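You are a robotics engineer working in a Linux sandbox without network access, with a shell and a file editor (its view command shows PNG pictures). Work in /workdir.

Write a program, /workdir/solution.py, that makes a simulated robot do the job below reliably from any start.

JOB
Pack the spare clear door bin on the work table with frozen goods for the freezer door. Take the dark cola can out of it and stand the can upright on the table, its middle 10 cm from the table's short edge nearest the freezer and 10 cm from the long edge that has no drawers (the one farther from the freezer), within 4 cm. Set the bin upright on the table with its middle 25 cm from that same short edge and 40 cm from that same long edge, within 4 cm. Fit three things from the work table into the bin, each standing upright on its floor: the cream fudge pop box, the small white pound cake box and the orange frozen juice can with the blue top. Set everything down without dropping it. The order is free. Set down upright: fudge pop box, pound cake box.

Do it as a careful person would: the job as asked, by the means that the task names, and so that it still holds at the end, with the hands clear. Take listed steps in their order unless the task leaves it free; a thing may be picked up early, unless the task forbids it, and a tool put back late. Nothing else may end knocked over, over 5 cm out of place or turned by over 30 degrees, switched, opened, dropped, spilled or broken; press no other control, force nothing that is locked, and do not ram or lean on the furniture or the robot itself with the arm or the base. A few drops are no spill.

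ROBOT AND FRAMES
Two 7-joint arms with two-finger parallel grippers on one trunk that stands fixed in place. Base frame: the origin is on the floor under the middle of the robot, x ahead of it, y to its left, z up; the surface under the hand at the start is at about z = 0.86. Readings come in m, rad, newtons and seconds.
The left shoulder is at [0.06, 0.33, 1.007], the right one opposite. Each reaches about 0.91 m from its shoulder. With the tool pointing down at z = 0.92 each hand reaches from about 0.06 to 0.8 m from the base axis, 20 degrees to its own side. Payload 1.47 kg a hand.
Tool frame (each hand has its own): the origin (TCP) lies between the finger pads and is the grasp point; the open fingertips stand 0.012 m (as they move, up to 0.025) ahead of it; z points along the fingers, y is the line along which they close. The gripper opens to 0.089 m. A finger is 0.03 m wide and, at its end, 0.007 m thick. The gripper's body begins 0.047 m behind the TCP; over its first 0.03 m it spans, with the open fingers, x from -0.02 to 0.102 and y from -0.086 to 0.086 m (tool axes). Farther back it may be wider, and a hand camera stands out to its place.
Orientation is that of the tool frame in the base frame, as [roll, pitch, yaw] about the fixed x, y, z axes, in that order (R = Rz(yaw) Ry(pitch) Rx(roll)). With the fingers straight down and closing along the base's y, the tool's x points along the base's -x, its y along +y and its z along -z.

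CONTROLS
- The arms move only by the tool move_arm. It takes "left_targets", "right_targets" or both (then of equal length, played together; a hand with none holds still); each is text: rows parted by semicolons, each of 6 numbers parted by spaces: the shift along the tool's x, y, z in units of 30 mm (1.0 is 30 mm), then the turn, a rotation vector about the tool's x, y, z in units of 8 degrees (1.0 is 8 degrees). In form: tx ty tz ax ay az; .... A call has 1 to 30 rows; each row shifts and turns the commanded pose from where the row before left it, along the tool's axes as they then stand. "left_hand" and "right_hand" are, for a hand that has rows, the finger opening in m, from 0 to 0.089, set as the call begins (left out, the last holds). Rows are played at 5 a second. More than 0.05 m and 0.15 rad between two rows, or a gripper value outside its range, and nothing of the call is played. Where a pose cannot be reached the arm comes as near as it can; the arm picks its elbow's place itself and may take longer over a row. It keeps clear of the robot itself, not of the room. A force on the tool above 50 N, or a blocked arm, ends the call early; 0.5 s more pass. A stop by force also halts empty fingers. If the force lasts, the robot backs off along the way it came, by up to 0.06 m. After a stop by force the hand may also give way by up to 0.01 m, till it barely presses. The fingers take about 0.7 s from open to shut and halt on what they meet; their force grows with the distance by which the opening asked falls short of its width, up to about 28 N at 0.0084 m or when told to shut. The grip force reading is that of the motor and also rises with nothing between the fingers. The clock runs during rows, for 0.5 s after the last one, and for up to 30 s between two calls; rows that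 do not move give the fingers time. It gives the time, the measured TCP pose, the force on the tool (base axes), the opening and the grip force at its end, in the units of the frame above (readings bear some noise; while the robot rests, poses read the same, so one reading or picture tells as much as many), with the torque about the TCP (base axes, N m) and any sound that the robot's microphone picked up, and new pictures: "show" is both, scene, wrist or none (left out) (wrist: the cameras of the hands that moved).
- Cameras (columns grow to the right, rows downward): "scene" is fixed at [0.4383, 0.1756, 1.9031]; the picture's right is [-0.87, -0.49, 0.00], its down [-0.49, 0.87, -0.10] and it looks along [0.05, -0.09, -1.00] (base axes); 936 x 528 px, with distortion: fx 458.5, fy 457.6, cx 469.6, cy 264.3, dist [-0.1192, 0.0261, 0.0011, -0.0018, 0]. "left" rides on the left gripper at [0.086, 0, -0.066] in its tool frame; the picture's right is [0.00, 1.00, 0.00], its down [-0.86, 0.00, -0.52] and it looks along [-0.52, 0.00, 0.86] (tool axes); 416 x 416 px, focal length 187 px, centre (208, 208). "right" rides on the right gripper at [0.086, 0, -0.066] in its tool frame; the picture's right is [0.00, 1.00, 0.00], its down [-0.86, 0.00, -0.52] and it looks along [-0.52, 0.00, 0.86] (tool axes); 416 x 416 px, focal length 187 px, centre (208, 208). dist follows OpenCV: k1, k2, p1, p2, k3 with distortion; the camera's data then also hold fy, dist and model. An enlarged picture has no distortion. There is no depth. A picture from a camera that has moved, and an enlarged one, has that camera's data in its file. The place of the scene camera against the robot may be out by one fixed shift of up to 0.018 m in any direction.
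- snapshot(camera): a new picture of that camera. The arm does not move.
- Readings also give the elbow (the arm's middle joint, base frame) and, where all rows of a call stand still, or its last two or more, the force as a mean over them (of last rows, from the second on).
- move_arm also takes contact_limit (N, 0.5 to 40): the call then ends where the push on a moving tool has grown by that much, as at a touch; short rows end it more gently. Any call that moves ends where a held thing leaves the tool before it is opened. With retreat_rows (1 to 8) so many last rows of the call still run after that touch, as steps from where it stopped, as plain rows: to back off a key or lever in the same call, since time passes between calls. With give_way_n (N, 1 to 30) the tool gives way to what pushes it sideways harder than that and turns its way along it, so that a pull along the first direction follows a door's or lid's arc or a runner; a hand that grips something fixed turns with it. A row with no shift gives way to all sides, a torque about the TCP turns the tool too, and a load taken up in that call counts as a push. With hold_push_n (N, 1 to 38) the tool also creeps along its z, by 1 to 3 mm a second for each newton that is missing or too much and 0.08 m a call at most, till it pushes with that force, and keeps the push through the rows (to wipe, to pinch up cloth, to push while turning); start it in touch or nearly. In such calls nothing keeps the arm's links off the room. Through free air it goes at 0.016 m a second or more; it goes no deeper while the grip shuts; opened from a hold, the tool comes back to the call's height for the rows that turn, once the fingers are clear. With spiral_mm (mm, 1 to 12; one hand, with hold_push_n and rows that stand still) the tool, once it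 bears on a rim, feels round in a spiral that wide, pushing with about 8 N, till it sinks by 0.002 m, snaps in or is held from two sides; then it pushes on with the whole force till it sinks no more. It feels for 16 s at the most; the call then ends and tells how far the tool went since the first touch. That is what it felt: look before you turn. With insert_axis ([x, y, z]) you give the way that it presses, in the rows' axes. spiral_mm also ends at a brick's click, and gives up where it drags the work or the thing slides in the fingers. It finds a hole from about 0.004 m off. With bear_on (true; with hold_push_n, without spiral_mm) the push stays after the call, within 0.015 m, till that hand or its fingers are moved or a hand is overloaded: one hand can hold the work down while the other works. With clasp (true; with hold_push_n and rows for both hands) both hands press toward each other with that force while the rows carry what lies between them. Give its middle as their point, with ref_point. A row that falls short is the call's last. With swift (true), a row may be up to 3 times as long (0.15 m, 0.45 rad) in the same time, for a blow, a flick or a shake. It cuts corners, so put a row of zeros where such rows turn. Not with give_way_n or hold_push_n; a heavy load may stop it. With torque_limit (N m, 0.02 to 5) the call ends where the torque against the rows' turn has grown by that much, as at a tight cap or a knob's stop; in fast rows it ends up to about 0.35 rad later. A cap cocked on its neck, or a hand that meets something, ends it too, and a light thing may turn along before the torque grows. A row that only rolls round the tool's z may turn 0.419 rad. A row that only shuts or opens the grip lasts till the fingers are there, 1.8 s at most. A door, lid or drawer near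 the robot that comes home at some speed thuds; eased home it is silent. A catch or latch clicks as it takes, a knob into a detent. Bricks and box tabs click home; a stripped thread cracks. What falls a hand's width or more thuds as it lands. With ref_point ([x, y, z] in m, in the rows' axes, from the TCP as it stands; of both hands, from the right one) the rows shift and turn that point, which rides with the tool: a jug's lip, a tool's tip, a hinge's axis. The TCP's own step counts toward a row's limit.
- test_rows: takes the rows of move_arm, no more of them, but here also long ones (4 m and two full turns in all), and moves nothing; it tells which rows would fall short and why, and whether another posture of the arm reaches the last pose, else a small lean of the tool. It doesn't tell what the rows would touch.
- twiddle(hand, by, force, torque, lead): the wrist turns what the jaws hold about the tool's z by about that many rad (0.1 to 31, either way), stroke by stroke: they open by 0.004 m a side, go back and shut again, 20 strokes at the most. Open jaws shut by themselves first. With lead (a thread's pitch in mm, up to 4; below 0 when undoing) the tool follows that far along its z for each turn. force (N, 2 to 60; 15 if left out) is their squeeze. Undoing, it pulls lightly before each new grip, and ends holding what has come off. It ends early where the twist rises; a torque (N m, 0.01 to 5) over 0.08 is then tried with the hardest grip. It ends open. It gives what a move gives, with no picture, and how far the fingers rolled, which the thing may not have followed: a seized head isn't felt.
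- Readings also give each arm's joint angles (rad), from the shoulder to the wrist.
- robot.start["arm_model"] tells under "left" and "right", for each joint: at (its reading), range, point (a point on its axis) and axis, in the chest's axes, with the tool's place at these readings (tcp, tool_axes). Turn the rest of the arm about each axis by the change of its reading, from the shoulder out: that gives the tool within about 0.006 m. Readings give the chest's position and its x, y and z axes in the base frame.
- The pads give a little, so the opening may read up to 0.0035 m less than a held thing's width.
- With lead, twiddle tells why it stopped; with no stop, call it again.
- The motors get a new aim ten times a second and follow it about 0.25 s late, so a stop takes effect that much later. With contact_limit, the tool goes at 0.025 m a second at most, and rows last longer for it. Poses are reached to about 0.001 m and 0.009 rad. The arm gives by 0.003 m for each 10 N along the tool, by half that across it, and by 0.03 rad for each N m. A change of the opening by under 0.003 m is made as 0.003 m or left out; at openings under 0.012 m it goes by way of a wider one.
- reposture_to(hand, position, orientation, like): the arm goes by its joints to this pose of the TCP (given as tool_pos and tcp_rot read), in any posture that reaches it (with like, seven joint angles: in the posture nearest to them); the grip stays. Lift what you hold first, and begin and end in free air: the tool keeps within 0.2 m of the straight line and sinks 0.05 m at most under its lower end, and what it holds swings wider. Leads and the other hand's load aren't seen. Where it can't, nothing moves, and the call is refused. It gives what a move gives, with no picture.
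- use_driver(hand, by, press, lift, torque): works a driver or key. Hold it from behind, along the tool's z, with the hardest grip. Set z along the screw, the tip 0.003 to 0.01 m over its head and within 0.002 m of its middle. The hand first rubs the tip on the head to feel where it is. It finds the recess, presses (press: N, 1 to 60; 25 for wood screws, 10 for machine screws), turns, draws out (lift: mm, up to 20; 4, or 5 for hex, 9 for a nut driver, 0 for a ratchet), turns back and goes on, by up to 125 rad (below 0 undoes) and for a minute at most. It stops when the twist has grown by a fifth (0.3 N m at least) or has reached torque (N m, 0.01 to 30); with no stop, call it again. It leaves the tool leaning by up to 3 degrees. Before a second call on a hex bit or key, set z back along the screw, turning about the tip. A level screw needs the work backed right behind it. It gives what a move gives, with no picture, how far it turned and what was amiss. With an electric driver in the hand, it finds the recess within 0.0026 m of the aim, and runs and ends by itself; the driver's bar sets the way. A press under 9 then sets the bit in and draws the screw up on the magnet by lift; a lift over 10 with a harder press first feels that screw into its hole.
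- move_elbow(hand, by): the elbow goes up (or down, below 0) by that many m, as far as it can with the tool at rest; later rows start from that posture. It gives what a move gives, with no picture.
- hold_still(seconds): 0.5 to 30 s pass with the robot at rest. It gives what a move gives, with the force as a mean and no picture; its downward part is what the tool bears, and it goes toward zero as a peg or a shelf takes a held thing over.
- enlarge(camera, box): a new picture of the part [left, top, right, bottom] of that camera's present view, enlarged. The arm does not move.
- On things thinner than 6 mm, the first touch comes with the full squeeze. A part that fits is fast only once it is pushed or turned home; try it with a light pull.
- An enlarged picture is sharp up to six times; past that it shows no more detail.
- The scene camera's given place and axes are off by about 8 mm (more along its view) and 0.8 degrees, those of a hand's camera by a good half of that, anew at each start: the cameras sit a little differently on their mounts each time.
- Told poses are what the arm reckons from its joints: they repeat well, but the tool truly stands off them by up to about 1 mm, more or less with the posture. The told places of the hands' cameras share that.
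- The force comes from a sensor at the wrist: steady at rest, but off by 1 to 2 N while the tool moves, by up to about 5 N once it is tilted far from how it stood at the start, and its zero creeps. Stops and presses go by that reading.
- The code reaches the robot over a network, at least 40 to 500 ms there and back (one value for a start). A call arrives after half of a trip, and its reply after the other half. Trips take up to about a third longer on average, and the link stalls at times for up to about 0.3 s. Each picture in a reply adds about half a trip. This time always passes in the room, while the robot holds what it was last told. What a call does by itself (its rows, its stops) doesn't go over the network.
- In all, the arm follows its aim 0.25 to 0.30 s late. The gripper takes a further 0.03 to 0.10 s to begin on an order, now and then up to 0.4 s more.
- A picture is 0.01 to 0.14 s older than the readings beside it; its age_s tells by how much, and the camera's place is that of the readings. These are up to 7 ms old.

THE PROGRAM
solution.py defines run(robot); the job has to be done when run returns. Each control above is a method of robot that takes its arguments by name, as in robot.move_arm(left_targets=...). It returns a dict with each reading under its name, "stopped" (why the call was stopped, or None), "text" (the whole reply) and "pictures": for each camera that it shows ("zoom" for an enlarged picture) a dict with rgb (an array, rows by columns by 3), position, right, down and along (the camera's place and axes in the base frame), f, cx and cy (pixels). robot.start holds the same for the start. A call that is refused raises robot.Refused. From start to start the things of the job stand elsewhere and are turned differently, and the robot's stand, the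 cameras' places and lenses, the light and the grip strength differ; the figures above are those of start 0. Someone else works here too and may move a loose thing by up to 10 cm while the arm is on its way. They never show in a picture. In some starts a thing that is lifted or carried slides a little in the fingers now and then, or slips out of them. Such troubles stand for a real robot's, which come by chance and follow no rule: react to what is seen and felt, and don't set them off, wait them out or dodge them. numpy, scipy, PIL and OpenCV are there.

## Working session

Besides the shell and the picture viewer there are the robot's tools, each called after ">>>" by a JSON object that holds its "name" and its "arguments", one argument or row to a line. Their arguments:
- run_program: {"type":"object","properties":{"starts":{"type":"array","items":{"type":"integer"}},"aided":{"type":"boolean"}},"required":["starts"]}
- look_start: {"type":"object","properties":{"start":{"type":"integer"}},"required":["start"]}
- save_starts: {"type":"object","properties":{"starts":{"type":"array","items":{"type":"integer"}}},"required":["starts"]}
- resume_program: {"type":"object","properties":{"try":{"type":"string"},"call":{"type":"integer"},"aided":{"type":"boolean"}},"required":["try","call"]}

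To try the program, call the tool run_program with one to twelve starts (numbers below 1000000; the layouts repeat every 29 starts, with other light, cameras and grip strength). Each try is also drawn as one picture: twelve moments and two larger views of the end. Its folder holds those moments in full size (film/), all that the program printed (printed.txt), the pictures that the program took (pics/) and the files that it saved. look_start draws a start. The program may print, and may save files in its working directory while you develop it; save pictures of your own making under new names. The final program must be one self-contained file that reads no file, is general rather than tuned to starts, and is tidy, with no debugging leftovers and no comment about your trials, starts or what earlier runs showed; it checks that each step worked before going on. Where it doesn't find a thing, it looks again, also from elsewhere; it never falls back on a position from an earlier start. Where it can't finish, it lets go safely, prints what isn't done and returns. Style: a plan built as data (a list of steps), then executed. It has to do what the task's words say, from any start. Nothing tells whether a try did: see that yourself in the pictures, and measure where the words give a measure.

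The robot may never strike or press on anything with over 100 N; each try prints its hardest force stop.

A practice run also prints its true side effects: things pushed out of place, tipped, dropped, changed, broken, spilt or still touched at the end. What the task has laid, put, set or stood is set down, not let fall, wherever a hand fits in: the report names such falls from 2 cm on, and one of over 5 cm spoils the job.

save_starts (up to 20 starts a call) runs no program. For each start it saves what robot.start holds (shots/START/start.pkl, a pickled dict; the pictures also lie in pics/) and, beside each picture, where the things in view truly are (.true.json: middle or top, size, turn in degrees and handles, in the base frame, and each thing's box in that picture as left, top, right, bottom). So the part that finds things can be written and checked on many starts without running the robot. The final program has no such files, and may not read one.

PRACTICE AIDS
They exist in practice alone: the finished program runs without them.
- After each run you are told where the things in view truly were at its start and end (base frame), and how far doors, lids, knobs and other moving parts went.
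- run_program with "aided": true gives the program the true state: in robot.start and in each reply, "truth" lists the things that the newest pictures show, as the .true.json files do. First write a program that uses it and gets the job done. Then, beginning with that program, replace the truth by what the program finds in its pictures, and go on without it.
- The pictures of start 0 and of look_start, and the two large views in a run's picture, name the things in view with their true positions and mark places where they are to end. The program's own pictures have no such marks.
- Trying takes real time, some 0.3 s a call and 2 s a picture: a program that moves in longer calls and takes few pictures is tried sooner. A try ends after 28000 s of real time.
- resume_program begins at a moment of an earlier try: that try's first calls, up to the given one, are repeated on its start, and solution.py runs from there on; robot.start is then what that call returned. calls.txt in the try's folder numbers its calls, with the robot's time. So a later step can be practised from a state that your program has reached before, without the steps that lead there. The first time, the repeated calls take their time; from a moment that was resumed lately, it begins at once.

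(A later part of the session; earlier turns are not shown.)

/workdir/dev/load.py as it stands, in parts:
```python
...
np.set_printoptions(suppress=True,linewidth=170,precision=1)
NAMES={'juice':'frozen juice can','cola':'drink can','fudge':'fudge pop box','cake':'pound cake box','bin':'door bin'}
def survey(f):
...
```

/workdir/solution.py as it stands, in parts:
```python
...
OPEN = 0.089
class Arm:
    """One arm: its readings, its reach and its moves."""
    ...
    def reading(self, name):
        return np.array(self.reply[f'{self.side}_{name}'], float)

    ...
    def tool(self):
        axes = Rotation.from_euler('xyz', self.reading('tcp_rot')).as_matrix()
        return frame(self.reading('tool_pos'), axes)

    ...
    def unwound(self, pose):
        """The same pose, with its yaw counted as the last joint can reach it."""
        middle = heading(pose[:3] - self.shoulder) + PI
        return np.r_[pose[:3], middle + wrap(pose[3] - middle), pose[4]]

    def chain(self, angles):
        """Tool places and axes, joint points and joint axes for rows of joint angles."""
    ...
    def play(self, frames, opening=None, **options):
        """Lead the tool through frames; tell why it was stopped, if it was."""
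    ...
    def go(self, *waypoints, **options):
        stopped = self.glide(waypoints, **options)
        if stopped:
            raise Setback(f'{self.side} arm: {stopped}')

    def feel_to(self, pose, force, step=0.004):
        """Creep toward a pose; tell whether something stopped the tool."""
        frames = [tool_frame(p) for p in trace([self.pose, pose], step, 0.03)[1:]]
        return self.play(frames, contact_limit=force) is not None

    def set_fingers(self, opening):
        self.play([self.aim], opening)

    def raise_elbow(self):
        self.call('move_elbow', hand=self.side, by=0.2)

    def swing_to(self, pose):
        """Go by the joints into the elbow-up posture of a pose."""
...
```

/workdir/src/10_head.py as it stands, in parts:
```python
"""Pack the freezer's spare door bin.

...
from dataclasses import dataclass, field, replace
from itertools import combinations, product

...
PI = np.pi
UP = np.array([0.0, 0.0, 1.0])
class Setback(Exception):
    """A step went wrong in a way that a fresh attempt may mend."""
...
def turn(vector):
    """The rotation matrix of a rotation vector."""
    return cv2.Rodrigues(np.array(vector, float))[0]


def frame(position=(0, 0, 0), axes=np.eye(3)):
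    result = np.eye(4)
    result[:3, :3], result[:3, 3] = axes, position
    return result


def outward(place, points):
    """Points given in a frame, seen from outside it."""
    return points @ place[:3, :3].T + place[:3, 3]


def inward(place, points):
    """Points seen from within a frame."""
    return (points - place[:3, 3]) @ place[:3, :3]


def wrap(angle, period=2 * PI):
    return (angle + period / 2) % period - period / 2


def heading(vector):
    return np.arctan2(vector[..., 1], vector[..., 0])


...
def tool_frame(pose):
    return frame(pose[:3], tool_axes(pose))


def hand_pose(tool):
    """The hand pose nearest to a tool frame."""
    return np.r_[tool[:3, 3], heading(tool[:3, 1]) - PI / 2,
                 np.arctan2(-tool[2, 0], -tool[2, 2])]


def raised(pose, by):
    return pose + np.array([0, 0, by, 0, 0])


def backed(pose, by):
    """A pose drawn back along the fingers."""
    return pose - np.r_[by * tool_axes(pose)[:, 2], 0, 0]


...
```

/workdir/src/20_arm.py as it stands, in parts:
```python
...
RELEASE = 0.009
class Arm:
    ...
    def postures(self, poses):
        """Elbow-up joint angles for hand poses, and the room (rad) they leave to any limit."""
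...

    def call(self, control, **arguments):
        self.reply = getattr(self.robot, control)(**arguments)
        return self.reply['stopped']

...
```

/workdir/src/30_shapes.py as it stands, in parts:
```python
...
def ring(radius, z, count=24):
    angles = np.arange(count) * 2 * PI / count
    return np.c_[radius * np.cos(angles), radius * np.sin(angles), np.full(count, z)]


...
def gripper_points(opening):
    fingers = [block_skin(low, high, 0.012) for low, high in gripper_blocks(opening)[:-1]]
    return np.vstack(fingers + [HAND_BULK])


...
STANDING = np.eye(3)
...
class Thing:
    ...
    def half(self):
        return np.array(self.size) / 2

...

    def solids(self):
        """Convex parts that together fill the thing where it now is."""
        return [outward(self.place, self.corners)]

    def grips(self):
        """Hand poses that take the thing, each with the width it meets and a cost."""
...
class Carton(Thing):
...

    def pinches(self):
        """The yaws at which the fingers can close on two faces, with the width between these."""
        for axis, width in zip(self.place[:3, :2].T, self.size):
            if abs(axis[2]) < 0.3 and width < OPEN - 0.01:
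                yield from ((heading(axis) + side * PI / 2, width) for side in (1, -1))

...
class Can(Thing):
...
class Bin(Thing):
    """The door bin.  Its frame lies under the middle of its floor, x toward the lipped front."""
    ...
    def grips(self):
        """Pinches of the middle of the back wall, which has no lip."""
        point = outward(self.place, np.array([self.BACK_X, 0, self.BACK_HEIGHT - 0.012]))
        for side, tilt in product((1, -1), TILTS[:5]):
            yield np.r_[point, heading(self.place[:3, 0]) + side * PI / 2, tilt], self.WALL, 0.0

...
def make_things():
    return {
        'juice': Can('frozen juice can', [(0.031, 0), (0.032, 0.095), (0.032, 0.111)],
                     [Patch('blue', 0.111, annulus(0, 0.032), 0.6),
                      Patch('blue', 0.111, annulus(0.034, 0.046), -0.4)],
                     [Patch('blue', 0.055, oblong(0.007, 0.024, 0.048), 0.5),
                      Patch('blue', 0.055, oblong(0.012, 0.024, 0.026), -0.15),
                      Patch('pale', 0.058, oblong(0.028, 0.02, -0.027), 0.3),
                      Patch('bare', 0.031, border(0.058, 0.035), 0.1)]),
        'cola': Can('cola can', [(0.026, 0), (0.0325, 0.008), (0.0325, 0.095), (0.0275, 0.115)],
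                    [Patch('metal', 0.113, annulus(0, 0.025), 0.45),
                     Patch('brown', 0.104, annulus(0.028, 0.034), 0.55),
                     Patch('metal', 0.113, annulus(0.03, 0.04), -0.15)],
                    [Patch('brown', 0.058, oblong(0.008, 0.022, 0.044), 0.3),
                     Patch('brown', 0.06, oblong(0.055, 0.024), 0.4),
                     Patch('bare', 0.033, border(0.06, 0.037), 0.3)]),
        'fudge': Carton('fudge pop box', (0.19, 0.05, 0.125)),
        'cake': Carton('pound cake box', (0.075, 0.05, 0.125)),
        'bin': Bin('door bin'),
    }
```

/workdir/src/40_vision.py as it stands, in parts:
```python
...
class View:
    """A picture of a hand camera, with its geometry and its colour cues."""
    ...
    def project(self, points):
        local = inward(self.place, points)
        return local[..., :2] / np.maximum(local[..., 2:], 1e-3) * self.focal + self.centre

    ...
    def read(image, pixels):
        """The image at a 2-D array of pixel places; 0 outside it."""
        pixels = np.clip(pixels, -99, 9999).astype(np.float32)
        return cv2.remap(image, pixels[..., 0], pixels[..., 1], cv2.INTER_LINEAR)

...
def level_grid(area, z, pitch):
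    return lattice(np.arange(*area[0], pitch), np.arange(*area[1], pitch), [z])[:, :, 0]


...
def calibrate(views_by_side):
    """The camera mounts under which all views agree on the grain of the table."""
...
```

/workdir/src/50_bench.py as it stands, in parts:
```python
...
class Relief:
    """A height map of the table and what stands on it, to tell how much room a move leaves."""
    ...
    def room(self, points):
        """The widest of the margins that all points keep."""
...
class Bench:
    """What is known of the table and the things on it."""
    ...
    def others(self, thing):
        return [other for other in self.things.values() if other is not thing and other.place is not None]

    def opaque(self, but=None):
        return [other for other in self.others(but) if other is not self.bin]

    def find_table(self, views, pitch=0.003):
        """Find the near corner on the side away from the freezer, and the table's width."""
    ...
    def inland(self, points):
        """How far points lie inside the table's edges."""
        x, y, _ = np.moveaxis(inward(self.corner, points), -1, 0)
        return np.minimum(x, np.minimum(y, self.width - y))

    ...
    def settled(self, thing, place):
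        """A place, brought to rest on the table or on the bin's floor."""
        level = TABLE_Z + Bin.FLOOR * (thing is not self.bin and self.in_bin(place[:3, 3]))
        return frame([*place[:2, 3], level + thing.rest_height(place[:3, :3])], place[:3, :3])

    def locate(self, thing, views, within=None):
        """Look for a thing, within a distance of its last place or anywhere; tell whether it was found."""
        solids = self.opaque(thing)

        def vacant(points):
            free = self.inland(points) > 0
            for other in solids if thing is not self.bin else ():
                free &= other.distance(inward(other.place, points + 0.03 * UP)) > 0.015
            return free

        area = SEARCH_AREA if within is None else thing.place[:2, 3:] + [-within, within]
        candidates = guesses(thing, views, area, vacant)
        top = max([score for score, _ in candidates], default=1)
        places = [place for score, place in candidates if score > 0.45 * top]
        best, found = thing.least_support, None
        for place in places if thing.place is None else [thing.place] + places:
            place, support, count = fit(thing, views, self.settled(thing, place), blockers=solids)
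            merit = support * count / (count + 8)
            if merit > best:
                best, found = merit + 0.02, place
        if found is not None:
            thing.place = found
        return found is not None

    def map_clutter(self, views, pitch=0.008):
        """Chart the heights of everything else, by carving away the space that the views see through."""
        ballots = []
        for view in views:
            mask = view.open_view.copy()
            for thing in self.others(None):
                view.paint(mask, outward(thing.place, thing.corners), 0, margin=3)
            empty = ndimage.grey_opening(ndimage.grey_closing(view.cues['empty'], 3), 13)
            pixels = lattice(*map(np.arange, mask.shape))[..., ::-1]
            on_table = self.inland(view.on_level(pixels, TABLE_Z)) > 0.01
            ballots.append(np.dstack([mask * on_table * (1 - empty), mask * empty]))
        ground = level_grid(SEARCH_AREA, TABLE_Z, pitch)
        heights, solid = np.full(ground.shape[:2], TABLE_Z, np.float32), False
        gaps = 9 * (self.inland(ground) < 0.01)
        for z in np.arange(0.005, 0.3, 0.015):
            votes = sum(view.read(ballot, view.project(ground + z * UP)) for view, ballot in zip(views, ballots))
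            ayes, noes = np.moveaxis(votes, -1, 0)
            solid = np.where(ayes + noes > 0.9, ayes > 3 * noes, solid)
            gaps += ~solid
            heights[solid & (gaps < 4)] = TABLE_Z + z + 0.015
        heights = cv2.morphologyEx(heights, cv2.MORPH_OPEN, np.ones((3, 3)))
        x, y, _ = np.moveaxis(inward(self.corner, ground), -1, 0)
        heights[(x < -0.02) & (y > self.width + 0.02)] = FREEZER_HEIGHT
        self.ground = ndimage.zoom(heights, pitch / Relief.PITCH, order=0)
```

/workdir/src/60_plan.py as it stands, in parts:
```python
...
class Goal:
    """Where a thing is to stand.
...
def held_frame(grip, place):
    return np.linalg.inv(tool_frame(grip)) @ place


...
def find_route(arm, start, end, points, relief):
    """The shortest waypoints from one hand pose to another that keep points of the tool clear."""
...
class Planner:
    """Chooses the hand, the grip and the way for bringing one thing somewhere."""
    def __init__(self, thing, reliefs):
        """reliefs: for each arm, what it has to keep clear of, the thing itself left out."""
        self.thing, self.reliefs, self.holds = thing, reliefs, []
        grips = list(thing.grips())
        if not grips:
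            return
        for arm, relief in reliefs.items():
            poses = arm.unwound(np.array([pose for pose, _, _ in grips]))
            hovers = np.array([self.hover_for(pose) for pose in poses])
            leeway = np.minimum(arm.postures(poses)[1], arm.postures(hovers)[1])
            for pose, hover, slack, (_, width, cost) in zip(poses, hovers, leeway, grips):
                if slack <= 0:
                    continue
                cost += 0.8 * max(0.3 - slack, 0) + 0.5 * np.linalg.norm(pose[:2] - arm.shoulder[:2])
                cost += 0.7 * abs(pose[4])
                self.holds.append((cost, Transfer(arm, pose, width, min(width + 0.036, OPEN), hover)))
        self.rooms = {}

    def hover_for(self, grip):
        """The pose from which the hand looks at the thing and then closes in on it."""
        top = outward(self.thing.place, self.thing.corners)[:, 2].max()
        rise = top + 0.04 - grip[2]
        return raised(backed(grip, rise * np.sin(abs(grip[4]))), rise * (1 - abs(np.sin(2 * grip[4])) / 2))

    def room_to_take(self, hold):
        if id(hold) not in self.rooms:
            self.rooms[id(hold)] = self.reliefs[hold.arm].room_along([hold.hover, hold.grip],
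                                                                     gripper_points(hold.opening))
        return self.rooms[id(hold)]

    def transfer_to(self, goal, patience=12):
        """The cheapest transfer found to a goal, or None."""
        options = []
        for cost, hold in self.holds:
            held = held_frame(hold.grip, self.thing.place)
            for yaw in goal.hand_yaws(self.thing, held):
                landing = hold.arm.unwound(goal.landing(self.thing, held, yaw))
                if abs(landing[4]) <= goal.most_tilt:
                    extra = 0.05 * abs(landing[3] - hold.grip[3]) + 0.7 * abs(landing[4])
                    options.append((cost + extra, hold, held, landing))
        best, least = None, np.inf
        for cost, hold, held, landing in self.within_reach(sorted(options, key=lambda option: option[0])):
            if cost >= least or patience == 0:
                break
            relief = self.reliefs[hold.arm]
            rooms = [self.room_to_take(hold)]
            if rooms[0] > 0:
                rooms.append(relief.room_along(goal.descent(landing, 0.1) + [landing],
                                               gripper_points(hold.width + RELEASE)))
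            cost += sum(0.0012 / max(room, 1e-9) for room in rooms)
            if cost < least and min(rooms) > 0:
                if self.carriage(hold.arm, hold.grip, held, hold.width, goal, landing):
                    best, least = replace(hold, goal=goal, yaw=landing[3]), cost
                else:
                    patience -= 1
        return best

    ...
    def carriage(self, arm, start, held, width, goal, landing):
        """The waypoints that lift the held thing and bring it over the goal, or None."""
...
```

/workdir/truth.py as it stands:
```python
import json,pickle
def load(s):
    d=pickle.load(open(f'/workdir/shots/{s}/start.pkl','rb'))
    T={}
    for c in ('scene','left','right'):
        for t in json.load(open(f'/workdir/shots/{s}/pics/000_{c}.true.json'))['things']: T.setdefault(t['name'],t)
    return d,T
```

```bash
cd /workdir && python - <<'E'
s=open('src/60_plan.py').read()
s=s.replace("""        rise = top + 0.04 - grip[2]
        return raised(backed(grip, rise * np.sin(abs(grip[4]))), rise * (1 - abs(np.sin(2 * grip[4])) / 2))
""","""        hover = backed(grip, 0.06 * abs(grip[4]))
        return raised(hover, top + 0.045 - hover[2])
""")
open('src/60_plan.py','w').write(s)
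s=open('src/30_shapes.py').read()
s=s.replace('''    def solids(self):
        """Convex''','''    def twins(self):
        """The turns that leave its shape as it is."""
        return [turn(angle * UP) for angle in np.arange(0, 2 * PI - 0.01, self.symmetry or PI / 90)]

    def move_to(self, place):
        """Take a new place: of those that look alike, the one that is turned least."""
        if self.place is not None:
            twins = [place @ frame(axes=twin) for twin in self.twins()]
            place = max(twins, key=lambda twin: (twin * self.place)[:3, :3].sum())
        self.place = place

    def solids(self):
        """Convex''')
s=s.replace('''    def pinches(self):
        """The yaws''','''    def twins(self):
        return [STANDING] + [turn(PI * axis) for axis in np.eye(3)]

    def pinches(self):
        """The yaws''')
open('src/30_shapes.py','w').write(s)
s=open('src/50_bench.py').read()
s=s.replace("            thing.place = found\n","            thing.move_to(found)\n")
s=s.replace('''    def map_clutter(''','''    def refit(self, thing, views):
        """Check that a thing is where it is thought to be, and sharpen its place."""
        place, support, count = fit(thing, views, self.settled(thing, thing.place), blockers=self.opaque(thing))
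        confirmed = support * count / (count + 8) > thing.least_support
        if confirmed:
            thing.place = place
        return confirmed

    def relief(self, without=None, also=()):
        return Relief(self.ground, [solid for thing in self.others(without) for solid in thing.solids()] + list(also))

    def map_clutter(''')
open('src/50_bench.py','w').write(s)
E
cat > src/45_eye.py <<'E'


class Camera:
    """The camera on one hand."""

    def __init__(self, arm):
        self.arm, self.mount, self.wide = arm, np.zeros(6), None

    def look(self):
        arm = self.arm
        picture = arm.robot.snapshot(camera=arm.side)['pictures'][arm.side]
        self.wide = View(picture, arm.tool, arm.opening, self.mount)
        return self.wide

    def look_closely(self, points):
        """An enlarged view of the part of the picture that holds the points."""
        arm, size = self.arm, self.wide.rgb.shape[0]
        pixels = self.wide.project(outward(self.wide.tool, inward(arm.tool, points)))
        side = np.clip(np.ptp(pixels, axis=0).max() + 16, size / 5, size)
        corner = np.clip((pixels.min(0) + pixels.max(0) - side) / 2, 0, size - side)
        reply = arm.robot.enlarge(camera=arm.side, box=[int(v) for v in (*corner, *(corner + side))])
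        return View(reply['pictures']['zoom'], arm.tool, arm.opening, self.mount)
E
cat > src/70_work.py <<'E'


# ------------------------------------------------------------------- working

SURVEY = {'left': np.array([(0.48, 0.22, 1.22, 1.5 * PI, -0.25), (0.58, 0.30, 1.22, PI, -0.6),
                            (0.36, 0.33, 1.22, PI, -0.45), (0.46, 0.42, 1.22, 0.5 * PI, -0.25)]),
          'right': np.array([(0.42, -0.06, 1.20, 0.5 * PI, -0.2), (0.55, -0.10, 1.24, PI, -0.6),
                             (0.36, -0.12, 1.22, PI, -0.45), (0.44, -0.22, 1.22, 1.5 * PI, -0.25)])}
# Out of the other arm's way, with the camera on the middle of the table.
REST = {'left': np.array([0.44, 0.52, 1.22, 1.5 * PI, 0.25]), 'right': np.array([0.44, -0.32, 1.22, 0.5 * PI, 0.25])}
IN_FINGERS = np.array([0.008, 0.0005, 0.008, 0.005, 0.08, 0.005])


class Worker:
    """Moves things about the table with either hand, checking each move by sight and touch."""

    def __init__(self, robot):
        self.arms = [Arm(robot, side) for side in REST]
        self.cameras = {arm: Camera(arm) for arm in self.arms}
        self.bench = Bench()

    def partner(self, arm):
        return self.arms[1 - self.arms.index(arm)]

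    def relief(self, arm, without=None):
        """What an arm has to keep clear of, with the other hand at rest."""
        hand = outward(tool_frame(REST[self.partner(arm).side]), gripper_points(OPEN))
        return self.bench.relief(without, [hand + UP])

    # ---- moving with empty hands

    def get_ready(self):
        """Bring both arms, high over the table, into the elbow-up posture."""
        for arm in self.arms:
            arm.raise_elbow()
            x, y, z = arm.aim[:3, 3]
            step = frame([max(0.38 - x, 0), 0, 1.2 - z], np.zeros((3, 3))) * [[1], [1], [1], [0]]
            arm.play([arm.aim + step * share for share in np.linspace(0, 1, 7)[1:]], OPEN)
            arm.swing_to(np.array([0.4, arm.outside * 0.33, 1.22, PI, 0]))

    def travel(self, arm, pose, opening=OPEN):
        way = find_route(arm, arm.pose, arm.unwound(pose), gripper_points(OPEN), self.relief(arm))
        if way is None:
            raise Setback(f'{arm.side} arm: no clear way')
        arm.go(*way, opening=opening)

    def rest(self, arm):
        if np.abs(arm.pose - REST[arm.side]).max() > 0.02:
            self.travel(arm, REST[arm.side])

    # ---- seeing

    def survey(self):
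        """Look the table over with both hand cameras."""
        views = {}
        for arm in self.arms:
            if self.bench.ground is not None:
                self.rest(self.partner(arm))
                self.travel(arm, SURVEY[arm.side][0])
            views[arm] = []
            for pose in SURVEY[arm.side]:
                arm.go(pose)
                views[arm].append(self.cameras[arm].look())
            arm.go(REST[arm.side])
            views[arm].append(self.cameras[arm].look())
        return views

    def take_stock(self):
        """Calibrate the cameras, and find the table, the things and the clutter."""
        views = self.survey()
        for arm, mount in calibrate(views).items():
            self.cameras[arm].mount = mount
        views = sum(views.values(), [])
        self.bench.find_table(views)
        for thing in self.bench.things.values():
            self.bench.locate(thing, views)
        self.bench.map_clutter(views)

    def find_again(self, thing, views):
        """Find a thing near its last place in the views, or else anywhere from new ones."""
        if thing.place is not None and self.bench.locate(thing, views, within=0.14):
            return
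        if not self.bench.locate(thing, sum(self.survey().values(), [])):
            raise Setback(f'the {thing.name} is not to be seen')

    def look_at_load(self, arm, thing, held, also=()):
        """See how the thing now sits in the fingers; return that and the views."""
        place = arm.tool @ held
        points = np.vstack([outward(place, thing.corners), *also])
        views = [self.cameras[arm].look(), self.cameras[self.partner(arm)].look_closely(points)]
        place, support, _ = fit(thing, views, place, IN_FINGERS, arm.tool[:3, :3], self.bench.opaque(thing))
        return np.linalg.inv(arm.tool) @ place, views

    # ---- handling

    def free_spots(self, thing, goal, reserved):
        """Places on the table where a thing can wait, the handiest for its way to the goal first."""
        shoulder = min((arm.shoulder for arm in self.arms), key=lambda at: np.linalg.norm(at - goal.foot))
        relief = self.bench.relief(thing, reserved)
        radius = np.hypot(*thing.half[:2])
        spots = level_grid(SEARCH_AREA, TABLE_Z, 0.03).reshape(-1, 3)
        spots = spots[(self.bench.inland(spots) > radius + 0.02)
                      & (abs(np.linalg.norm((spots - shoulder)[:, :2], axis=1) - 0.44) < 0.17)]
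        effort = np.linalg.norm(spots - goal.foot, axis=1) + 0.6 * np.linalg.norm(spots - thing.place[:3, 3], axis=1)
        disc = np.vstack([ring(share * (radius + 0.025), 0.025) for share in (0.3, 0.6, 1)])
        return (Goal(spot) for spot in spots[effort.argsort()] if relief.room(spot + disc) >= 0.022)

    def choose(self, thing, goal, reserved, direct):
        planner = Planner(thing, {arm: self.relief(arm, thing) for arm in self.arms})
        for option in chain([goal] * direct, islice(self.free_spots(thing, goal, reserved), 0, 60, 4)):
            transfer = planner.transfer_to(option)
            if transfer:
                return transfer
        raise Setback(f'no way found to move the {thing.name}')

    def bring(self, thing, make_goal, reserved, direct=True):
        """Move a thing to its goal, or else to a place from which that is easier."""
        for _ in range(4):
            transfer = self.choose(thing, make_goal(), reserved, direct)
            arm, planned = transfer.arm, thing.place
            self.rest(self.partner(arm))
            self.travel(arm, transfer.hover, transfer.opening)
            self.find_again(thing, [self.cameras[arm].look()])
            shift = outward(thing.place, thing.corners) - outward(planned, thing.corners)
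            if np.abs(shift).max() < 0.008 and np.abs(arm.pose - transfer.hover).max() < 0.02:
                break
        else:
            raise Setback(f'the {thing.name} does not keep still')
        held = self.take(transfer, thing, held_frame(transfer.grip, planned))
        self.deliver(transfer, thing, held, make_goal if transfer.goal.yaw is not None or direct else None)

    def take(self, transfer, thing, held):
        arm = transfer.arm
        grip = arm.unwound(hand_pose(thing.place @ np.linalg.inv(held)))
        hover = transfer.hover + grip - transfer.grip
        arm.go(hover)
        if arm.feel_to(grip, 6):
            arm.go(hover)
            raise Setback(f'the hand met something on its way to the {thing.name}')
        arm.set_fingers(0)
        if abs(arm.opening - transfer.width) > 0.005:
            arm.set_fingers(transfer.opening)
            arm.go(hover)
            raise Setback(f'the fingers missed the {thing.name}')
        return held

    def deliver(self, transfer, thing, held, make_goal):
        arm, goal, bin_ = transfer.arm, transfer.goal, self.bench.bin
        planner = Planner(thing, {arm: self.relief(arm, thing)})
        landing = arm.unwound(goal.landing(thing, held, transfer.yaw))
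        way = planner.carriage(arm, arm.pose, held, transfer.width, goal, landing)
        arm.go(way[0], step=0.015)
        arm.go(*way[1:], step=0.025)
        height = way[-1][2] - landing[2]
        held, views = self.look_at_load(arm, thing, held)
        landing = arm.unwound(goal.landing(thing, held, transfer.yaw))
        descent = goal.descent(landing, height)
        arm.go(descent[0])
        for waypoint in descent[1:]:
            if arm.feel_to(waypoint, 5):
                raise Setback('met something')
        if not arm.feel_to(raised(landing, -0.008), 2.5, step=0.002):
            raise Setback('no floor')
        thing.place = self.bench.settled(thing, frame(goal.foot, turn(heading((arm.tool @ held)[:3, 0]) * UP)))
        arm.set_fingers(transfer.width + RELEASE + 0.01 * (thing is bin_))
        top = outward(thing.place, thing.corners)[:, 2].max()
        arm.go(raised(arm.pose, top + 0.06 - arm.pose[2]), step=0.02)
        arm.set_fingers(OPEN)
        views = [self.cameras[arm].look(), self.cameras[self.partner(arm)].look_closely(outward(thing.place, thing.corners))]
        self.bench.refit(thing, views)
        if thing is not bin_:
            self.bench.refit(bin_, views)
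E
cat > src/80_job.py <<'E'


# ----------------------------------------------------------------------- job

@dataclass
class OnTable:
    """Stand a thing at given distances from the table's near short edge and its drawerless long edge."""
    key: str
    distances: tuple
    square: bool = False

    def goal(self, bench):
        thing, along = bench.things[self.key], heading(bench.corner[:3, 0])
        yaw = along + PI * (thing.place[:3, 0] @ bench.corner[:3, 0] < 0) if self.square else None
        return Goal(outward(bench.corner, np.array([*self.distances, 0])), yaw)

    def done(self, bench):
        thing = bench.things[self.key]
        return thing.upright and np.linalg.norm((thing.place[:3, 3] - self.goal(bench).foot)[:2]) < 0.02


@dataclass
class InBin:
    """Stand a thing in the bin, at a spot in the bin's frame, its long side along the bin."""
    key: str
    spot: tuple
    lead: float
    lead_height: float

    def goal(self, bench):
        place = bench.bin.place
        yaw = heading(place[:3, 1]) if bench.things[self.key].symmetry else None
        return Goal(outward(place, np.array([*self.spot, Bin.FLOOR])), yaw,
                    self.lead * place[:3, 0], self.lead_height, most_tilt=0.4)

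    def done(self, bench):
        thing = bench.things[self.key]
        off = np.abs(inward(bench.bin.place, thing.place[:3, 3])[:2] - self.spot)
        return thing.upright and (off < (0.006, 0.012)).all()


PLAN = [OnTable('cola', (0.10, 0.10)),
        OnTable('bin', (0.25, 0.40), square=True),
        InBin('juice', (-0.031, 0.058), lead=0.016, lead_height=0.006),
        InBin('cake', (-0.034, -0.054), lead=0.012, lead_height=0.006),
        InBin('fudge', (0.030, 0.004), lead=0.005, lead_height=0.08)]


def run(robot):
    worker = Worker(robot)
    bench = worker.bench
    worker.get_ready()
    worker.take_stock()
    for step in PLAN:
        for _ in range(4):
            if step.done(bench):
                break
            try:
                worker.bring(bench.things[step.key], lambda: step.goal(bench), [])
            except Setback as setback:
                print(setback)
                return
    for arm in worker.arms:
        worker.rest(arm)
E
sed -i 's/from itertools import combinations, product/from itertools import chain, combinations, islice, product/' src/10_head.py
python - <<'E'
s=open('/workdir/src/30_shapes.py').read()
a=s.index("        'juice': Can(")
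s=s.replace("        'bin': Bin('door bin'),\n","").replace("        'juice': Can(","        'bin': Bin('door bin'),\n        'juice': Can(")
open('/workdir/src/30_shapes.py','w').write(s)
E
cat > dev/hook.py <<'E'


# ---- development hooks
import pickle, traceback, time as _time
np.set_printoptions(suppress=True, linewidth=200, precision=1)
_N={'juice':'frozen juice can','cola':'drink can','fudge':'fudge pop box','cake':'pound cake box','bin':'door bin'}
_L=[]; _T={}; _S={'n':0,'t':0,'w':None}; _V=[]
def _log(*a):
    open('log.txt','a').write('%3d %5.1f '%(_S['n'],_S['t'])+' '.join(str(x) for x in a)+'\n')
def _err(thing,place=None):
    place=thing.place if place is None else place
    key=[k for k,t in _S['w'].bench.things.items() if t is thing][0]
    if _N[key] not in _T or place is None: return '-'
    t=_T[_N[key]]; p=outward(place,np.array([0.002,0,0.048])) if key=='bin' else place[:3,3]
    dy=0
    if key=='bin': dy=wrap(heading(place[:3,0])+PI/2-np.radians(t['yaw']))
    elif key in('fudge','cake') and not t['tilt']: dy=wrap(heading(place[:3,0])-np.radians(t['yaw']),PI)
    return 'err %s tilt %.0f/%s'%(np.r_[(p-t['centre'])*1000,np.degrees(dy)],np.degrees(np.arccos(min(1,place[2,2]))),t['tilt'])
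class _Proxy:
    def __init__(s,r):
        s._r=r; s.start=r.start; s.Refused=r.Refused
        for t in r.start.get('truth',[]): _T[t['name']]=t
    def __getattr__(s,n):
        f=getattr(s._r,n)
        def g(**k):
            r=f(**k); _S['n']+=1; _S['t']=r.get('t',_S['t'])
            for t in r.get('truth',[]) or []:
                o=_T.get(t['name'])
                if o and 'centre' in t and np.abs(np.subtract(o['centre'],t['centre'])).max()>0.0025 and t.get('foot_top_z',[0])[0]<0.866: _log('   TRUTH',t['name'],o['centre'],o['yaw'],'->',t['centre'],t['yaw'],'tilt',t['tilt'])
                _T[t['name']]=t
            snd=[l for l in r.get('text','').split('\n') if 'sound' in l.lower() or 'hear' in l.lower()]
            if r.get('stopped') or snd: _log('   STOP',n,r.get('stopped'),snd)
            return r
        return g
def _wrap(cls,name,after=None,before=None):
    f=getattr(cls,name)
    def g(self,*a,**k):
        if before: before(self,*a,**k)
        t0=_time.process_time()
        try: r=f(self,*a,**k)
        except Setback as e:
            if not getattr(e,'seen',0): _log('SETBACK in',name,e); e.seen=1
            raise
        _S['dt']=_time.process_time()-t0
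        if after: after(self,r,*a,**k)
        return r
    setattr(cls,name,g)
_fit=fit
def fit(*a,**k):
    r=_fit(*a,**k); _S.setdefault('fits',[]).append('%.2f/%d'%r[1:]); return r
def _fits():
    f=_S.pop('fits',[]); return ' '.join(sorted(f,reverse=True)[:4])
def _keep(tag,th,views,**k):
    _V.append(dict(n=_S['n'],tag=tag,name=th.name,views=[v.raw for v in views],truth=dict(_T),places={k:t.place for k,t in _S['w'].bench.things.items()},**k))
_vi=View.__init__
def _vinit(self,picture,tool,opening,mount,*a,**k):
    _vi(self,picture,tool,opening,mount,*a,**k); self.raw=[picture,tool,opening,mount]
_sm=View.set_mount
def _setm(self,m):
    _sm(self,m)
    if hasattr(self,'raw'): self.raw[3]=m
View.__init__=_vinit; View.set_mount=_setm
exec(open('/workdir/dev/hook2.py').read()) if False else None
_run=run
def run(robot):
    _wi=Worker.__init__
    def wi(self,r): _wi(self,r); _S['w']=self
    Worker.__init__=wi
    try: _run(_Proxy(robot))
    except Exception: _log(traceback.format_exc()); print(traceback.format_exc()[-600:])
    finally: pickle.dump(_V,open('views.pkl','wb'))
E
sed -i '/hook2/d' dev/hook.py
cat > dev/hook2.py <<'E'
_wrap(Bench,'locate',lambda s,r,th,v,**k:_log('locate',th.name,r,_err(th),_fits(),'%.1fs'%_S['dt']),lambda s,th,v,**k:_keep('locate',th,v,kw=k))
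_wrap(Bench,'refit',lambda s,r,th,v:_log('refit',th.name,r,_err(th),_fits()),lambda s,th,v:_keep('refit',th,v))
_wrap(Worker,'choose',lambda s,r,th,*a,**k:_log('PLAN',th.name,r.arm.side,'grip',np.round(r.grip,3).tolist(),'w',r.width,'to',np.round(r.goal.foot,3).tolist(),'yaw %.2f %.1fs'%(r.yaw,_S['dt'])))
_wrap(Worker,'look_at_load',lambda s,r,arm,th,held,*a,**k:(_keep('load',th,r[1],held=held,tool=arm.tool),_log('load',th.name,'slid',(r[0]-held)[:3,3]*1000,_err(th,arm.tool@r[0]),_fits(),'w %.4f'%arm.opening)))
_wrap(Arm,'feel_to',lambda s,r,p,*a,**k:r and _log('   touch',(s.tool[:3,3]-p[:3])*1000,s.reading('ft_force')))
for _n in ('bring','take','deliver','travel'): _wrap(Worker,_n)
E
cat > build.sh <<'E'
#!/bin/sh
cd /workdir
if [ "$1" = dev ]; then cat src/*.py dev/hook.py dev/hook2.py > solution.py; else cat src/*.py > solution.py; fi
python -c "import ast;ast.parse(open('solution.py').read())" && wc -l solution.py
E
chmod +x build.sh; ./build.sh dev
cat > /tmp/p.py <<'E'
exec(open('/workdir/dev/load.py').read())
from truth import load
class R: pass
for f in sorted(glob.glob('runs/*/survey.pkl')):
    V,T,m=survey(f); r=R(); r.start=load(int(f.split('start')[1].split('/')[0]))[0]
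    w=Worker(r); b=w.bench
    b.corner,b.width,P=pickle.load(open(f+'.pl','rb'))
    for k in P: b.things[k].place=P[k]
    b.map_clutter(V); print(f)
    for st in PLAN:
        th=b.things[st.key]
        for _ in range(3):
            if st.done(b): break
            t=time.time(); tr=w.choose(th,st.goal(b),[],True)
            held=held_frame(tr.grip,th.place); land=tr.goal.landing(th,held,tr.yaw); th.place=tool_frame(land)@held
            print('  ',st.key,tr.arm.side,np.round(tr.grip,2).tolist(),tr.width,'->',np.round(land,2).tolist(),'%.1f'%(time.time()-t))
E
python /tmp/p.py
```

```text
1466 solution.py
runs/009_start0/survey.pkl
   cola left [0.56, 0.03, 0.95, 0.0, 0.0] 0.065 -> [0.3, -0.2, 0.95, 0.0, -0.0] 1.0
   bin left [0.49, 0.03, 0.94, 1.57, 0.0] 0.0025 -> [0.38, 0.1, 0.94, 1.57, -0.0] 0.0
   juice left [0.42, 0.47, 0.94, 3.14, 0.0] 0.064 -> [0.42, 0.16, 0.95, 3.14, -0.0] 1.1
   cake left [0.61, 0.32, 0.96, 3.92, 0.0] 0.075 -> [0.42, 0.05, 0.96, 3.14, -0.0] 0.2
   fudge right [0.53, -0.24, 0.96, 3.31, 0.0] 0.05 -> [0.48, 0.1, 0.96, 4.71, -0.0] 0.1
runs/010_start1/survey.pkl
   cola left [0.64, 0.1, 0.95, 3.14, 0.0] 0.065 -> [0.3, -0.2, 0.95, 3.14, -0.0] 0.8
   bin left [0.57, 0.1, 0.94, 1.57, 0.0] 0.0025 -> [0.38, 0.1, 0.94, 1.57, -0.0] 0.1
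   juice left [0.54, 0.43, 0.94, 3.14, 0.0] 0.064 -> [0.42, 0.16, 0.95, 3.14, -0.0] 1.1
   cake left [0.42, 0.33, 0.96, 2.38, 0.0] 0.075 -> [0.42, 0.05, 0.96, 3.14, -0.0] 0.2
   fudge right [0.7, -0.17, 0.98, 2.79, -0.35] 0.05 -> [0.48, 0.11, 0.99, 4.71, -0.35] 0.1
runs/010_start10/survey.pkl
   cola left [0.56, 0.13, 0.95, 0.39, 0.0] 0.065 -> [0.3, -0.2, 0.95, 1.57, -0.0] 1.1
   bin left [0.49, 0.13, 0.94, 1.57, 0.0] 0.0025 -> [0.38, 0.1, 0.94, 1.57, -0.0] 0.1
   juice left [0.45, 0.35, 0.94, 3.14, 0.0] 0.064 -> [0.42, 0.16, 0.95, 3.14, -0.0] 1.1
   cake left [0.64, 0.46, 0.96, 2.26, 0.0] 0.075 -> [0.42, 0.05, 0.96, 3.14, -0.0] 0.2
   fudge right [0.28, -0.05, 0.96, 1.58, 0.0] 0.05 -> [0.48, 0.1, 0.96, 1.57, -0.0] 0.1
runs/010_start16/survey.pkl
   cola left [0.66, 0.1, 0.95, 3.14, 0.0] 0.065 -> [0.3, -0.2, 0.95, 3.14, -0.0] 4.3
   bin left [0.6, 0.1, 0.94, 1.56, 0.0] 0.0025 -> [0.38, 0.1, 0.94, 1.57, -0.0] 0.1
   juice left [0.51, 0.33, 0.94, 3.53, 0.0] 0.064 -> [0.42, 0.16, 0.95, 3.14, -0.0] 1.1
   cake left [0.71, 0.42, 0.96, 2.0, 0.0] 0.075 -> [0.42, 0.05, 0.96, 3.14, -0.0] 0.2
   fudge right [0.76, -0.16, 0.98, 4.1, -0.35] 0.05 -> [0.48, 0.11, 0.99, 4.71, -0.35] 0.1
runs/010_start2/survey.pkl
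   cola left [0.61, 0.06, 0.95, 2.75, 0.0] 0.065 -> [0.35, -0.2, 0.95, 2.75, -0.0] 0.8
   bin left [0.54, 0.06, 0.94, 1.57, 0.0] 0.0025 -> [0.44, 0.1, 0.94, 1.57, -0.0] 0.1
   juice left [0.41, 0.46, 0.94, 3.14, 0.0] 0.064 -> [0.47, 0.16, 0.95, 3.14, -0.0] 1.0
   cake left [0.74, 0.22, 0.96, 2.84, -0.2] 0.075 -> [0.47, 0.05, 0.96, 3.14, -0.2] 0.1
   fudge right [0.5, -0.27, 0.98, 3.16, -0.35] 0.05 -> [0.53, 0.11, 0.99, 4.71, -0.35] 0.1
runs/010_start26/survey.pkl
   cola left [0.71, 0.1, 0.95, 2.75, -0.2] 0.065 -> [0.35, -0.2, 0.95, 2.75, -0.2] 0.6
   bin left [0.64, 0.1, 0.94, 1.57, 0.0] 0.0025 -> [0.44, 0.1, 0.94, 1.57, -0.0] 0.1
   juice left [0.48, 0.32, 0.94, 3.14, 0.0] 0.064 -> [0.47, 0.16, 0.95, 3.14, -0.0] 1.1
   cake left [0.59, 0.32, 0.96, 3.05, 0.0] 0.075 -> [0.47, 0.05, 0.96, 3.14, -0.0] 0.2
   fudge right [0.6, -0.13, 0.98, 3.2, -0.35] 0.05 -> [0.53, 0.11, 0.99, 4.71, -0.35] 0.2
runs/010_start4/survey.pkl
   cola left [0.56, 0.03, 0.95, 3.14, 0.0] 0.065 -> [0.3, -0.2, 0.95, 3.14, -0.0] 1.0
   bin left [0.5, 0.03, 0.94, 1.57, 0.0] 0.0025 -> [0.39, 0.1, 0.94, 1.57, -0.0] 0.1
   juice left [0.55, 0.43, 0.94, 3.14, 0.0] 0.064 -> [0.42, 0.16, 0.95, 3.14, -0.0] 1.1Traceback (most recent call last):
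  File "/tmp/p.py", line 14, in <module>
    t=time.time(); tr=w.choose(th,st.goal(b),[],True)
                      ~~~~~~~~^^^^^^^^^^^^^^^^^^^^^^^
  File "<string>", line 1268, in choose
Setback: no way found to move the pound cake box
```

```bash
cd /workdir && wc -l src/* && python - <<'E'
s=open('src/60_plan.py').read()
s=s.replace("""extra = 0.05 * abs(landing[3] - hold.grip[3]) + 0.7 * abs(landing[4])
""","""extra = 0.05 * abs(landing[3] - hold.grip[3]) + hold.arm.strain(landing)
""")
s=s.replace("""                cost += 0.8 * max(0.3 - slack, 0) + 0.5 * np.linalg.norm(pose[:2] - arm.shoulder[:2])
                cost += 0.7 * abs(pose[4])
""","""                cost += 0.8 * max(0.3 - slack, 0) + arm.strain(pose)
""")
open('src/60_plan.py','w').write(s)
s=open('src/20_arm.py').read()
s=s.replace('''    def call(self, control''','''    def strain(self, pose):
        """How awkward a pose is: far out, leaning, or with the wrist wound far round."""
        out = pose[:3] - self.shoulder
        return np.hypot(*out[:2]) + 0.7 * abs(pose[4]) + 0.02 * (pose[3] - heading(out) - PI) ** 2

    def outline(self, pose):
        """Convex solids round the hand and the forearm in a pose."""
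        joints = self.chain(self.postures(pose[None])[0])[2][0]
        forearm = np.vstack([joint + ring(0.07, 0) for joint in joints])
        return [outward(tool_frame(pose), gripper_points(OPEN)), forearm]

    def call(self, control''')
open('src/20_arm.py','w').write(s)
s=open('src/70_work.py').read()
s=s.replace("""        hand = outward(tool_frame(REST[self.partner(arm).side]), gripper_points(OPEN))
        return self.bench.relief(without, [hand + UP])
""","""        partner = self.partner(arm)
        return self.bench.relief(without, [solid + UP for solid in partner.outline(REST[partner.side])])
""")
open('src/70_work.py','w').write(s)
E
cat > /tmp/q.py <<'E'
exec(open('/workdir/dev/load.py').read())
from truth import load
class R: pass
f='runs/010_start4/survey.pkl'
V,T,m=survey(f); r=R(); r.start=load(4)[0]
w=Worker(r); b=w.bench
b.corner,b.width,P=pickle.load(open(f+'.pl','rb'))
for k in P: b.things[k].place=P[k]
b.map_clutter(V)
th=b.things['cake']; print(th.place.round(2).tolist())
for g in th.grips(): print(np.round(g[0],2).tolist(),g[1:])
pl=Planner(th,{a:w.relief(a,th) for a in w.arms})
print([(h.arm.side,np.round(h.grip[2:],2).tolist(),pl.room_to_take(h)) for c,h in pl.holds])
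print([g.foot.round(2).tolist() for g in islice(w.free_spots(th,PLAN[3].goal(b),[]),0,60,4)])
a=w.arms[0]; print(a.chain(a.postures(REST['left'][None])[0])[2][0].round(2).tolist())
E
python /tmp/q.py
```

```text
  102 src/10_head.py
  139 src/20_arm.py
  302 src/30_shapes.py
  276 src/40_vision.py
   22 src/45_eye.py
  140 src/50_bench.py
  173 src/60_plan.py
  172 src/70_work.py
   64 src/80_job.py
 1390 total
[[0.0, -0.29, 0.96, 0.7], [0.0, 0.96, 0.29, 0.38], [-1.0, 0.0, 0.0, 0.9], [0.0, 0.0, 0.0, 1.0]]
[0.72, 0.39, 0.92, 3.43, 0.0] (0.05, 0.02399999999999999)
[0.73, 0.39, 0.93, 3.43, 0.0] (0.05, 0.0)
[0.73, 0.39, 0.93, 3.43, 0.0] (0.05, 0.20700000000000002)
[0.74, 0.39, 0.94, 3.43, 0.0] (0.05, 0.41400000000000003)
[0.75, 0.39, 0.95, 3.43, 0.0] (0.05, 0.5980000000000001)
[0.72, 0.39, 0.92, 3.43, 0.2] (0.05, 0.02399999999999999)
[0.73, 0.39, 0.93, 3.43, 0.2] (0.05, 0.0)
[0.73, 0.39, 0.93, 3.43, 0.2] (0.05, 0.20700000000000002)
[0.74, 0.39, 0.94, 3.43, 0.2] (0.05, 0.41400000000000003)
[0.75, 0.39, 0.95, 3.43, 0.2] (0.05, 0.5980000000000001)
[0.72, 0.39, 0.92, 3.43, -0.2] (0.05, 0.02399999999999999)
[0.73, 0.39, 0.93, 3.43, -0.2] (0.05, 0.0)
[0.73, 0.39, 0.93, 3.43, -0.2] (0.05, 0.20700000000000002)
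[0.74, 0.39, 0.94, 3.43, -0.2] (0.05, 0.41400000000000003)
[0.75, 0.39, 0.95, 3.43, -0.2] (0.05, 0.5980000000000001)
[0.72, 0.39, 0.92, 3.43, 0.35] (0.05, 0.02399999999999999)
[0.73, 0.39, 0.93, 3.43, 0.35] (0.05, 0.0)
[0.73, 0.39, 0.93, 3.43, 0.35] (0.05, 0.20700000000000002)
[0.74, 0.39, 0.94, 3.43, 0.35] (0.05, 0.41400000000000003)
[0.75, 0.39, 0.95, 3.43, 0.35] (0.05, 0.5980000000000001)
[0.72, 0.39, 0.92, 3.43, -0.35] (0.05, 0.02399999999999999)
[0.73, 0.39, 0.93, 3.43, -0.35] (0.05, 0.0)
[0.73, 0.39, 0.93, 3.43, -0.35] (0.05, 0.20700000000000002)
[0.74, 0.39, 0.94, 3.43, -0.35] (0.05, 0.41400000000000003)
[0.75, 0.39, 0.95, 3.43, -0.35] (0.05, 0.5980000000000001)
[0.72, 0.39, 0.92, 3.43, 0.5] (0.05, 0.02399999999999999)
[0.73, 0.39, 0.93, 3.43, 0.5] (0.05, 0.0)
[0.73, 0.39, 0.93, 3.43, 0.5] (0.05, 0.20700000000000002)
[0.74, 0.39, 0.94, 3.43, 0.5] (0.05, 0.41400000000000003)
[0.75, 0.39, 0.95, 3.43, 0.5] (0.05, 0.5980000000000001)
[0.72, 0.39, 0.92, 3.43, -0.5] (0.05, 0.02399999999999999)
[0.73, 0.39, 0.93, 3.43, -0.5] (0.05, 0.0)
[0.73, 0.39, 0.93, 3.43, -0.5] (0.05, 0.20700000000000002)
[0.74, 0.39, 0.94, 3.43, -0.5] (0.05, 0.41400000000000003)
[0.75, 0.39, 0.95, 3.43, -0.5] (0.05, 0.5980000000000001)
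[0.72, 0.39, 0.92, 3.43, 0.65] (0.05, 0.02399999999999999)
[0.73, 0.39, 0.93, 3.43, 0.65] (0.05, 0.0)
[0.73, 0.39, 0.93, 3.43, 0.65] (0.05, 0.20700000000000002)
[0.74, 0.39, 0.94, 3.43, 0.65] (0.05, 0.41400000000000003)
[0.75, 0.39, 0.95, 3.43, 0.65] (0.05, 0.5980000000000001)
[0.73, 0.39, 0.93, 3.43, -0.65] (0.05, 0.0)
[0.73, 0.39, 0.93, 3.43, -0.65] (0.05, 0.20700000000000002)
[0.74, 0.39, 0.94, 3.43, -0.65] (0.05, 0.41400000000000003)
[0.75, 0.39, 0.95, 3.43, -0.65] (0.05, 0.5980000000000001)
[0.72, 0.39, 0.92, 3.43, 0.8] (0.05, 0.02399999999999999)
[0.73, 0.39, 0.93, 3.43, 0.8] (0.05, 0.0)
[0.73, 0.39, 0.93, 3.43, 0.8] (0.05, 0.20700000000000002)
[0.74, 0.39, 0.94, 3.43, 0.8] (0.05, 0.41400000000000003)
[0.75, 0.39, 0.95, 3.43, 0.8] (0.05, 0.5980000000000001)
[0.73, 0.39, 0.93, 3.43, -0.8] (0.05, 0.20700000000000002)
[0.74, 0.39, 0.94, 3.43, -0.8] (0.05, 0.41400000000000003)
[0.75, 0.39, 0.95, 3.43, -0.8] (0.05, 0.5980000000000001)
[0.73, 0.39, 0.93, 3.43, 0.95] (0.05, 0.0)
[0.73, 0.39, 0.93, 3.43, 0.95] (0.05, 0.20700000000000002)
[0.74, 0.39, 0.94, 3.43, 0.95] (0.05, 0.41400000000000003)
[0.75, 0.39, 0.95, 3.43, 0.95] (0.05, 0.5980000000000001)
[0.75, 0.39, 0.95, 3.43, -0.95] (0.05, 0.5980000000000001)
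[0.72, 0.39, 0.92, 0.29, 0.0] (0.05, 0.02399999999999999)
[0.73, 0.39, 0.93, 0.29, 0.0] (0.05, 0.0)
[0.73, 0.39, 0.93, 0.29, 0.0] (0.05, 0.20700000000000002)
[0.74, 0.39, 0.94, 0.29, 0.0] (0.05, 0.41400000000000003)
[0.75, 0.39, 0.95, 0.29, 0.0] (0.05, 0.5980000000000001)
[0.72, 0.39, 0.92, 0.29, 0.2] (0.05, 0.02399999999999999)
[0.73, 0.39, 0.93, 0.29, 0.2] (0.05, 0.0)
[0.73, 0.39, 0.93, 0.29, 0.2] (0.05, 0.20700000000000002)
[0.74, 0.39, 0.94, 0.29, 0.2] (0.05, 0.41400000000000003)
[0.75, 0.39, 0.95, 0.29, 0.2] (0.05, 0.5980000000000001)
[0.72, 0.39, 0.92, 0.29, -0.2] (0.05, 0.02399999999999999)
[0.73, 0.39, 0.93, 0.29, -0.2] (0.05, 0.0)
[0.73, 0.39, 0.93, 0.29, -0.2] (0.05, 0.20700000000000002)
[0.74, 0.39, 0.94, 0.29, -0.2] (0.05, 0.41400000000000003)
[0.75, 0.39, 0.95, 0.29, -0.2] (0.05, 0.5980000000000001)
[0.72, 0.39, 0.92, 0.29, 0.35] (0.05, 0.02399999999999999)
[0.73, 0.39, 0.93, 0.29, 0.35] (0.05, 0.0)
[0.73, 0.39, 0.93, 0.29, 0.35] (0.05, 0.20700000000000002)
[0.74, 0.39, 0.94, 0.29, 0.35] (0.05, 0.41400000000000003)
[0.75, 0.39, 0.95, 0.29, 0.35] (0.05, 0.5980000000000001)
[0.72, 0.39, 0.92, 0.29, -0.35] (0.05, 0.02399999999999999)
[0.73, 0.39, 0.93, 0.29, -0.35] (0.05, 0.0)
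[0.73, 0.39, 0.93, 0.29, -0.35] (0.05, 0.20700000000000002)
[0.74, 0.39, 0.94, 0.29, -0.35] (0.05, 0.41400000000000003)
[0.75, 0.39, 0.95, 0.29, -0.35] (0.05, 0.5980000000000001)
[0.72, 0.39, 0.92, 0.29, 0.5] (0.05, 0.02399999999999999)
[0.73, 0.39, 0.93, 0.29, 0.5] (0.05, 0.0)
[0.73, 0.39, 0.93, 0.29, 0.5] (0.05, 0.20700000000000002)
[0.74, 0.39, 0.94, 0.29, 0.5] (0.05, 0.41400000000000003)
[0.75, 0.39, 0.95, 0.29, 0.5] (0.05, 0.5980000000000001)
[0.72, 0.39, 0.92, 0.29, -0.5] (0.05, 0.02399999999999999)
[0.73, 0.39, 0.93, 0.29, -0.5] (0.05, 0.0)
[0.73, 0.39, 0.93, 0.29, -0.5] (0.05, 0.20700000000000002)
[0.74, 0.39, 0.94, 0.29, -0.5] (0.05, 0.41400000000000003)
[0.75, 0.39, 0.95, 0.29, -0.5] (0.05, 0.5980000000000001)
[0.72, 0.39, 0.92, 0.29, -0.65] (0.05, 0.02399999999999999)
[0.73, 0.39, 0.93, 0.29, -0.65] (0.05, 0.0)
[0.73, 0.39, 0.93, 0.29, -0.65] (0.05, 0.20700000000000002)
[0.74, 0.39, 0.94, 0.29, -0.65] (0.05, 0.41400000000000003)
[0.75, 0.39, 0.95, 0.29, -0.65] (0.05, 0.5980000000000001)
[0.72, 0.39, 0.92, 0.29, -0.8] (0.05, 0.02399999999999999)
[0.73, 0.39, 0.93, 0.29, -0.8] (0.05, 0.0)
[0.73, 0.39, 0.93, 0.29, -0.8] (0.05, 0.20700000000000002)
[0.74, 0.39, 0.94, 0.29, -0.8] (0.05, 0.41400000000000003)
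[0.75, 0.39, 0.95, 0.29, -0.8] (0.05, 0.5980000000000001)
[0.73, 0.39, 0.93, 0.29, -0.95] (0.05, 0.0)
[0.73, 0.39, 0.93, 0.29, -0.95] (0.05, 0.20700000000000002)
[0.74, 0.39, 0.94, 0.29, -0.95] (0.05, 0.41400000000000003)
[0.75, 0.39, 0.95, 0.29, -0.95] (0.05, 0.5980000000000001)
[('left', [0.92, 3.43, 0.0], 0.022), ('left', [0.93, 3.43, 0.0], 0.022), ('left', [0.93, 3.43, 0.0], 0.022), ('left', [0.92, 3.43, -0.2], 0.022), ('left', [0.93, 3.43, -0.2], 0.022), ('left', [0.93, 3.43, -0.2], 0.022), ('left', [0.94, 3.43, -0.2], 0.022), ('left', [0.95, 3.43, -0.2], 0.022), ('left', [0.92, 3.43, -0.35], 0.022), ('left', [0.93, 3.43, -0.35], 0.022), ('left', [0.93, 3.43, -0.35], 0.022), ('left', [0.94, 3.43, -0.35], 0.022), ('left', [0.95, 3.43, -0.35], 0.022), ('left', [0.92, 3.43, -0.5], 0.022), ('left', [0.93, 3.43, -0.5], 0.022), ('left', [0.93, 3.43, -0.5], 0.022), ('left', [0.94, 3.43, -0.5], 0.022), ('left', [0.95, 3.43, -0.5], 0.022), ('left', [0.93, 3.43, -0.65], 0.022), ('left', [0.93, 3.43, -0.65], 0.022), ('left', [0.94, 3.43, -0.65], 0.022), ('left', [0.95, 3.43, -0.65], 0.022), ('left', [0.92, 0.29, 0.35], 0.022), ('left', [0.93, 0.29, 0.35], 0.022), ('left', [0.93, 0.29, 0.35], 0.022), ('left', [0.94, 0.29, 0.35], 0.022), ('left', [0.95, 0.29, 0.35], 0.022), ('left', [0.92, 0.29, 0.5], 0.022), ('left', [0.93, 0.29, 0.5], 0.022), ('left', [0.93, 0.29, 0.5], 0.022), ('left', [0.94, 0.29, 0.5], 0.022), ('left', [0.95, 0.29, 0.5], 0.022)]
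[[0.38, 0.05, 0.86], [0.38, -0.01, 0.86], [0.35, 0.05, 0.86], [0.38, -0.07, 0.86], [0.35, -0.04, 0.86], [0.32, 0.08, 0.86], [0.35, -0.07, 0.86], [0.38, -0.13, 0.86], [0.32, 0.2, 0.86], [0.32, -0.07, 0.86], [0.29, 0.17, 0.86], [0.29, -0.04, 0.86], [0.29, -0.07, 0.86], [0.29, -0.1, 0.86], [0.29, -0.13, 0.86]]
[[0.06, 0.33, 1.01], [0.06, 0.33, 1.01], [0.08, 0.34, 1.3], [0.12, 0.37, 1.29], [0.37, 0.54, 1.47], [0.37, 0.54, 1.47], [0.44, 0.56, 1.37]]
```

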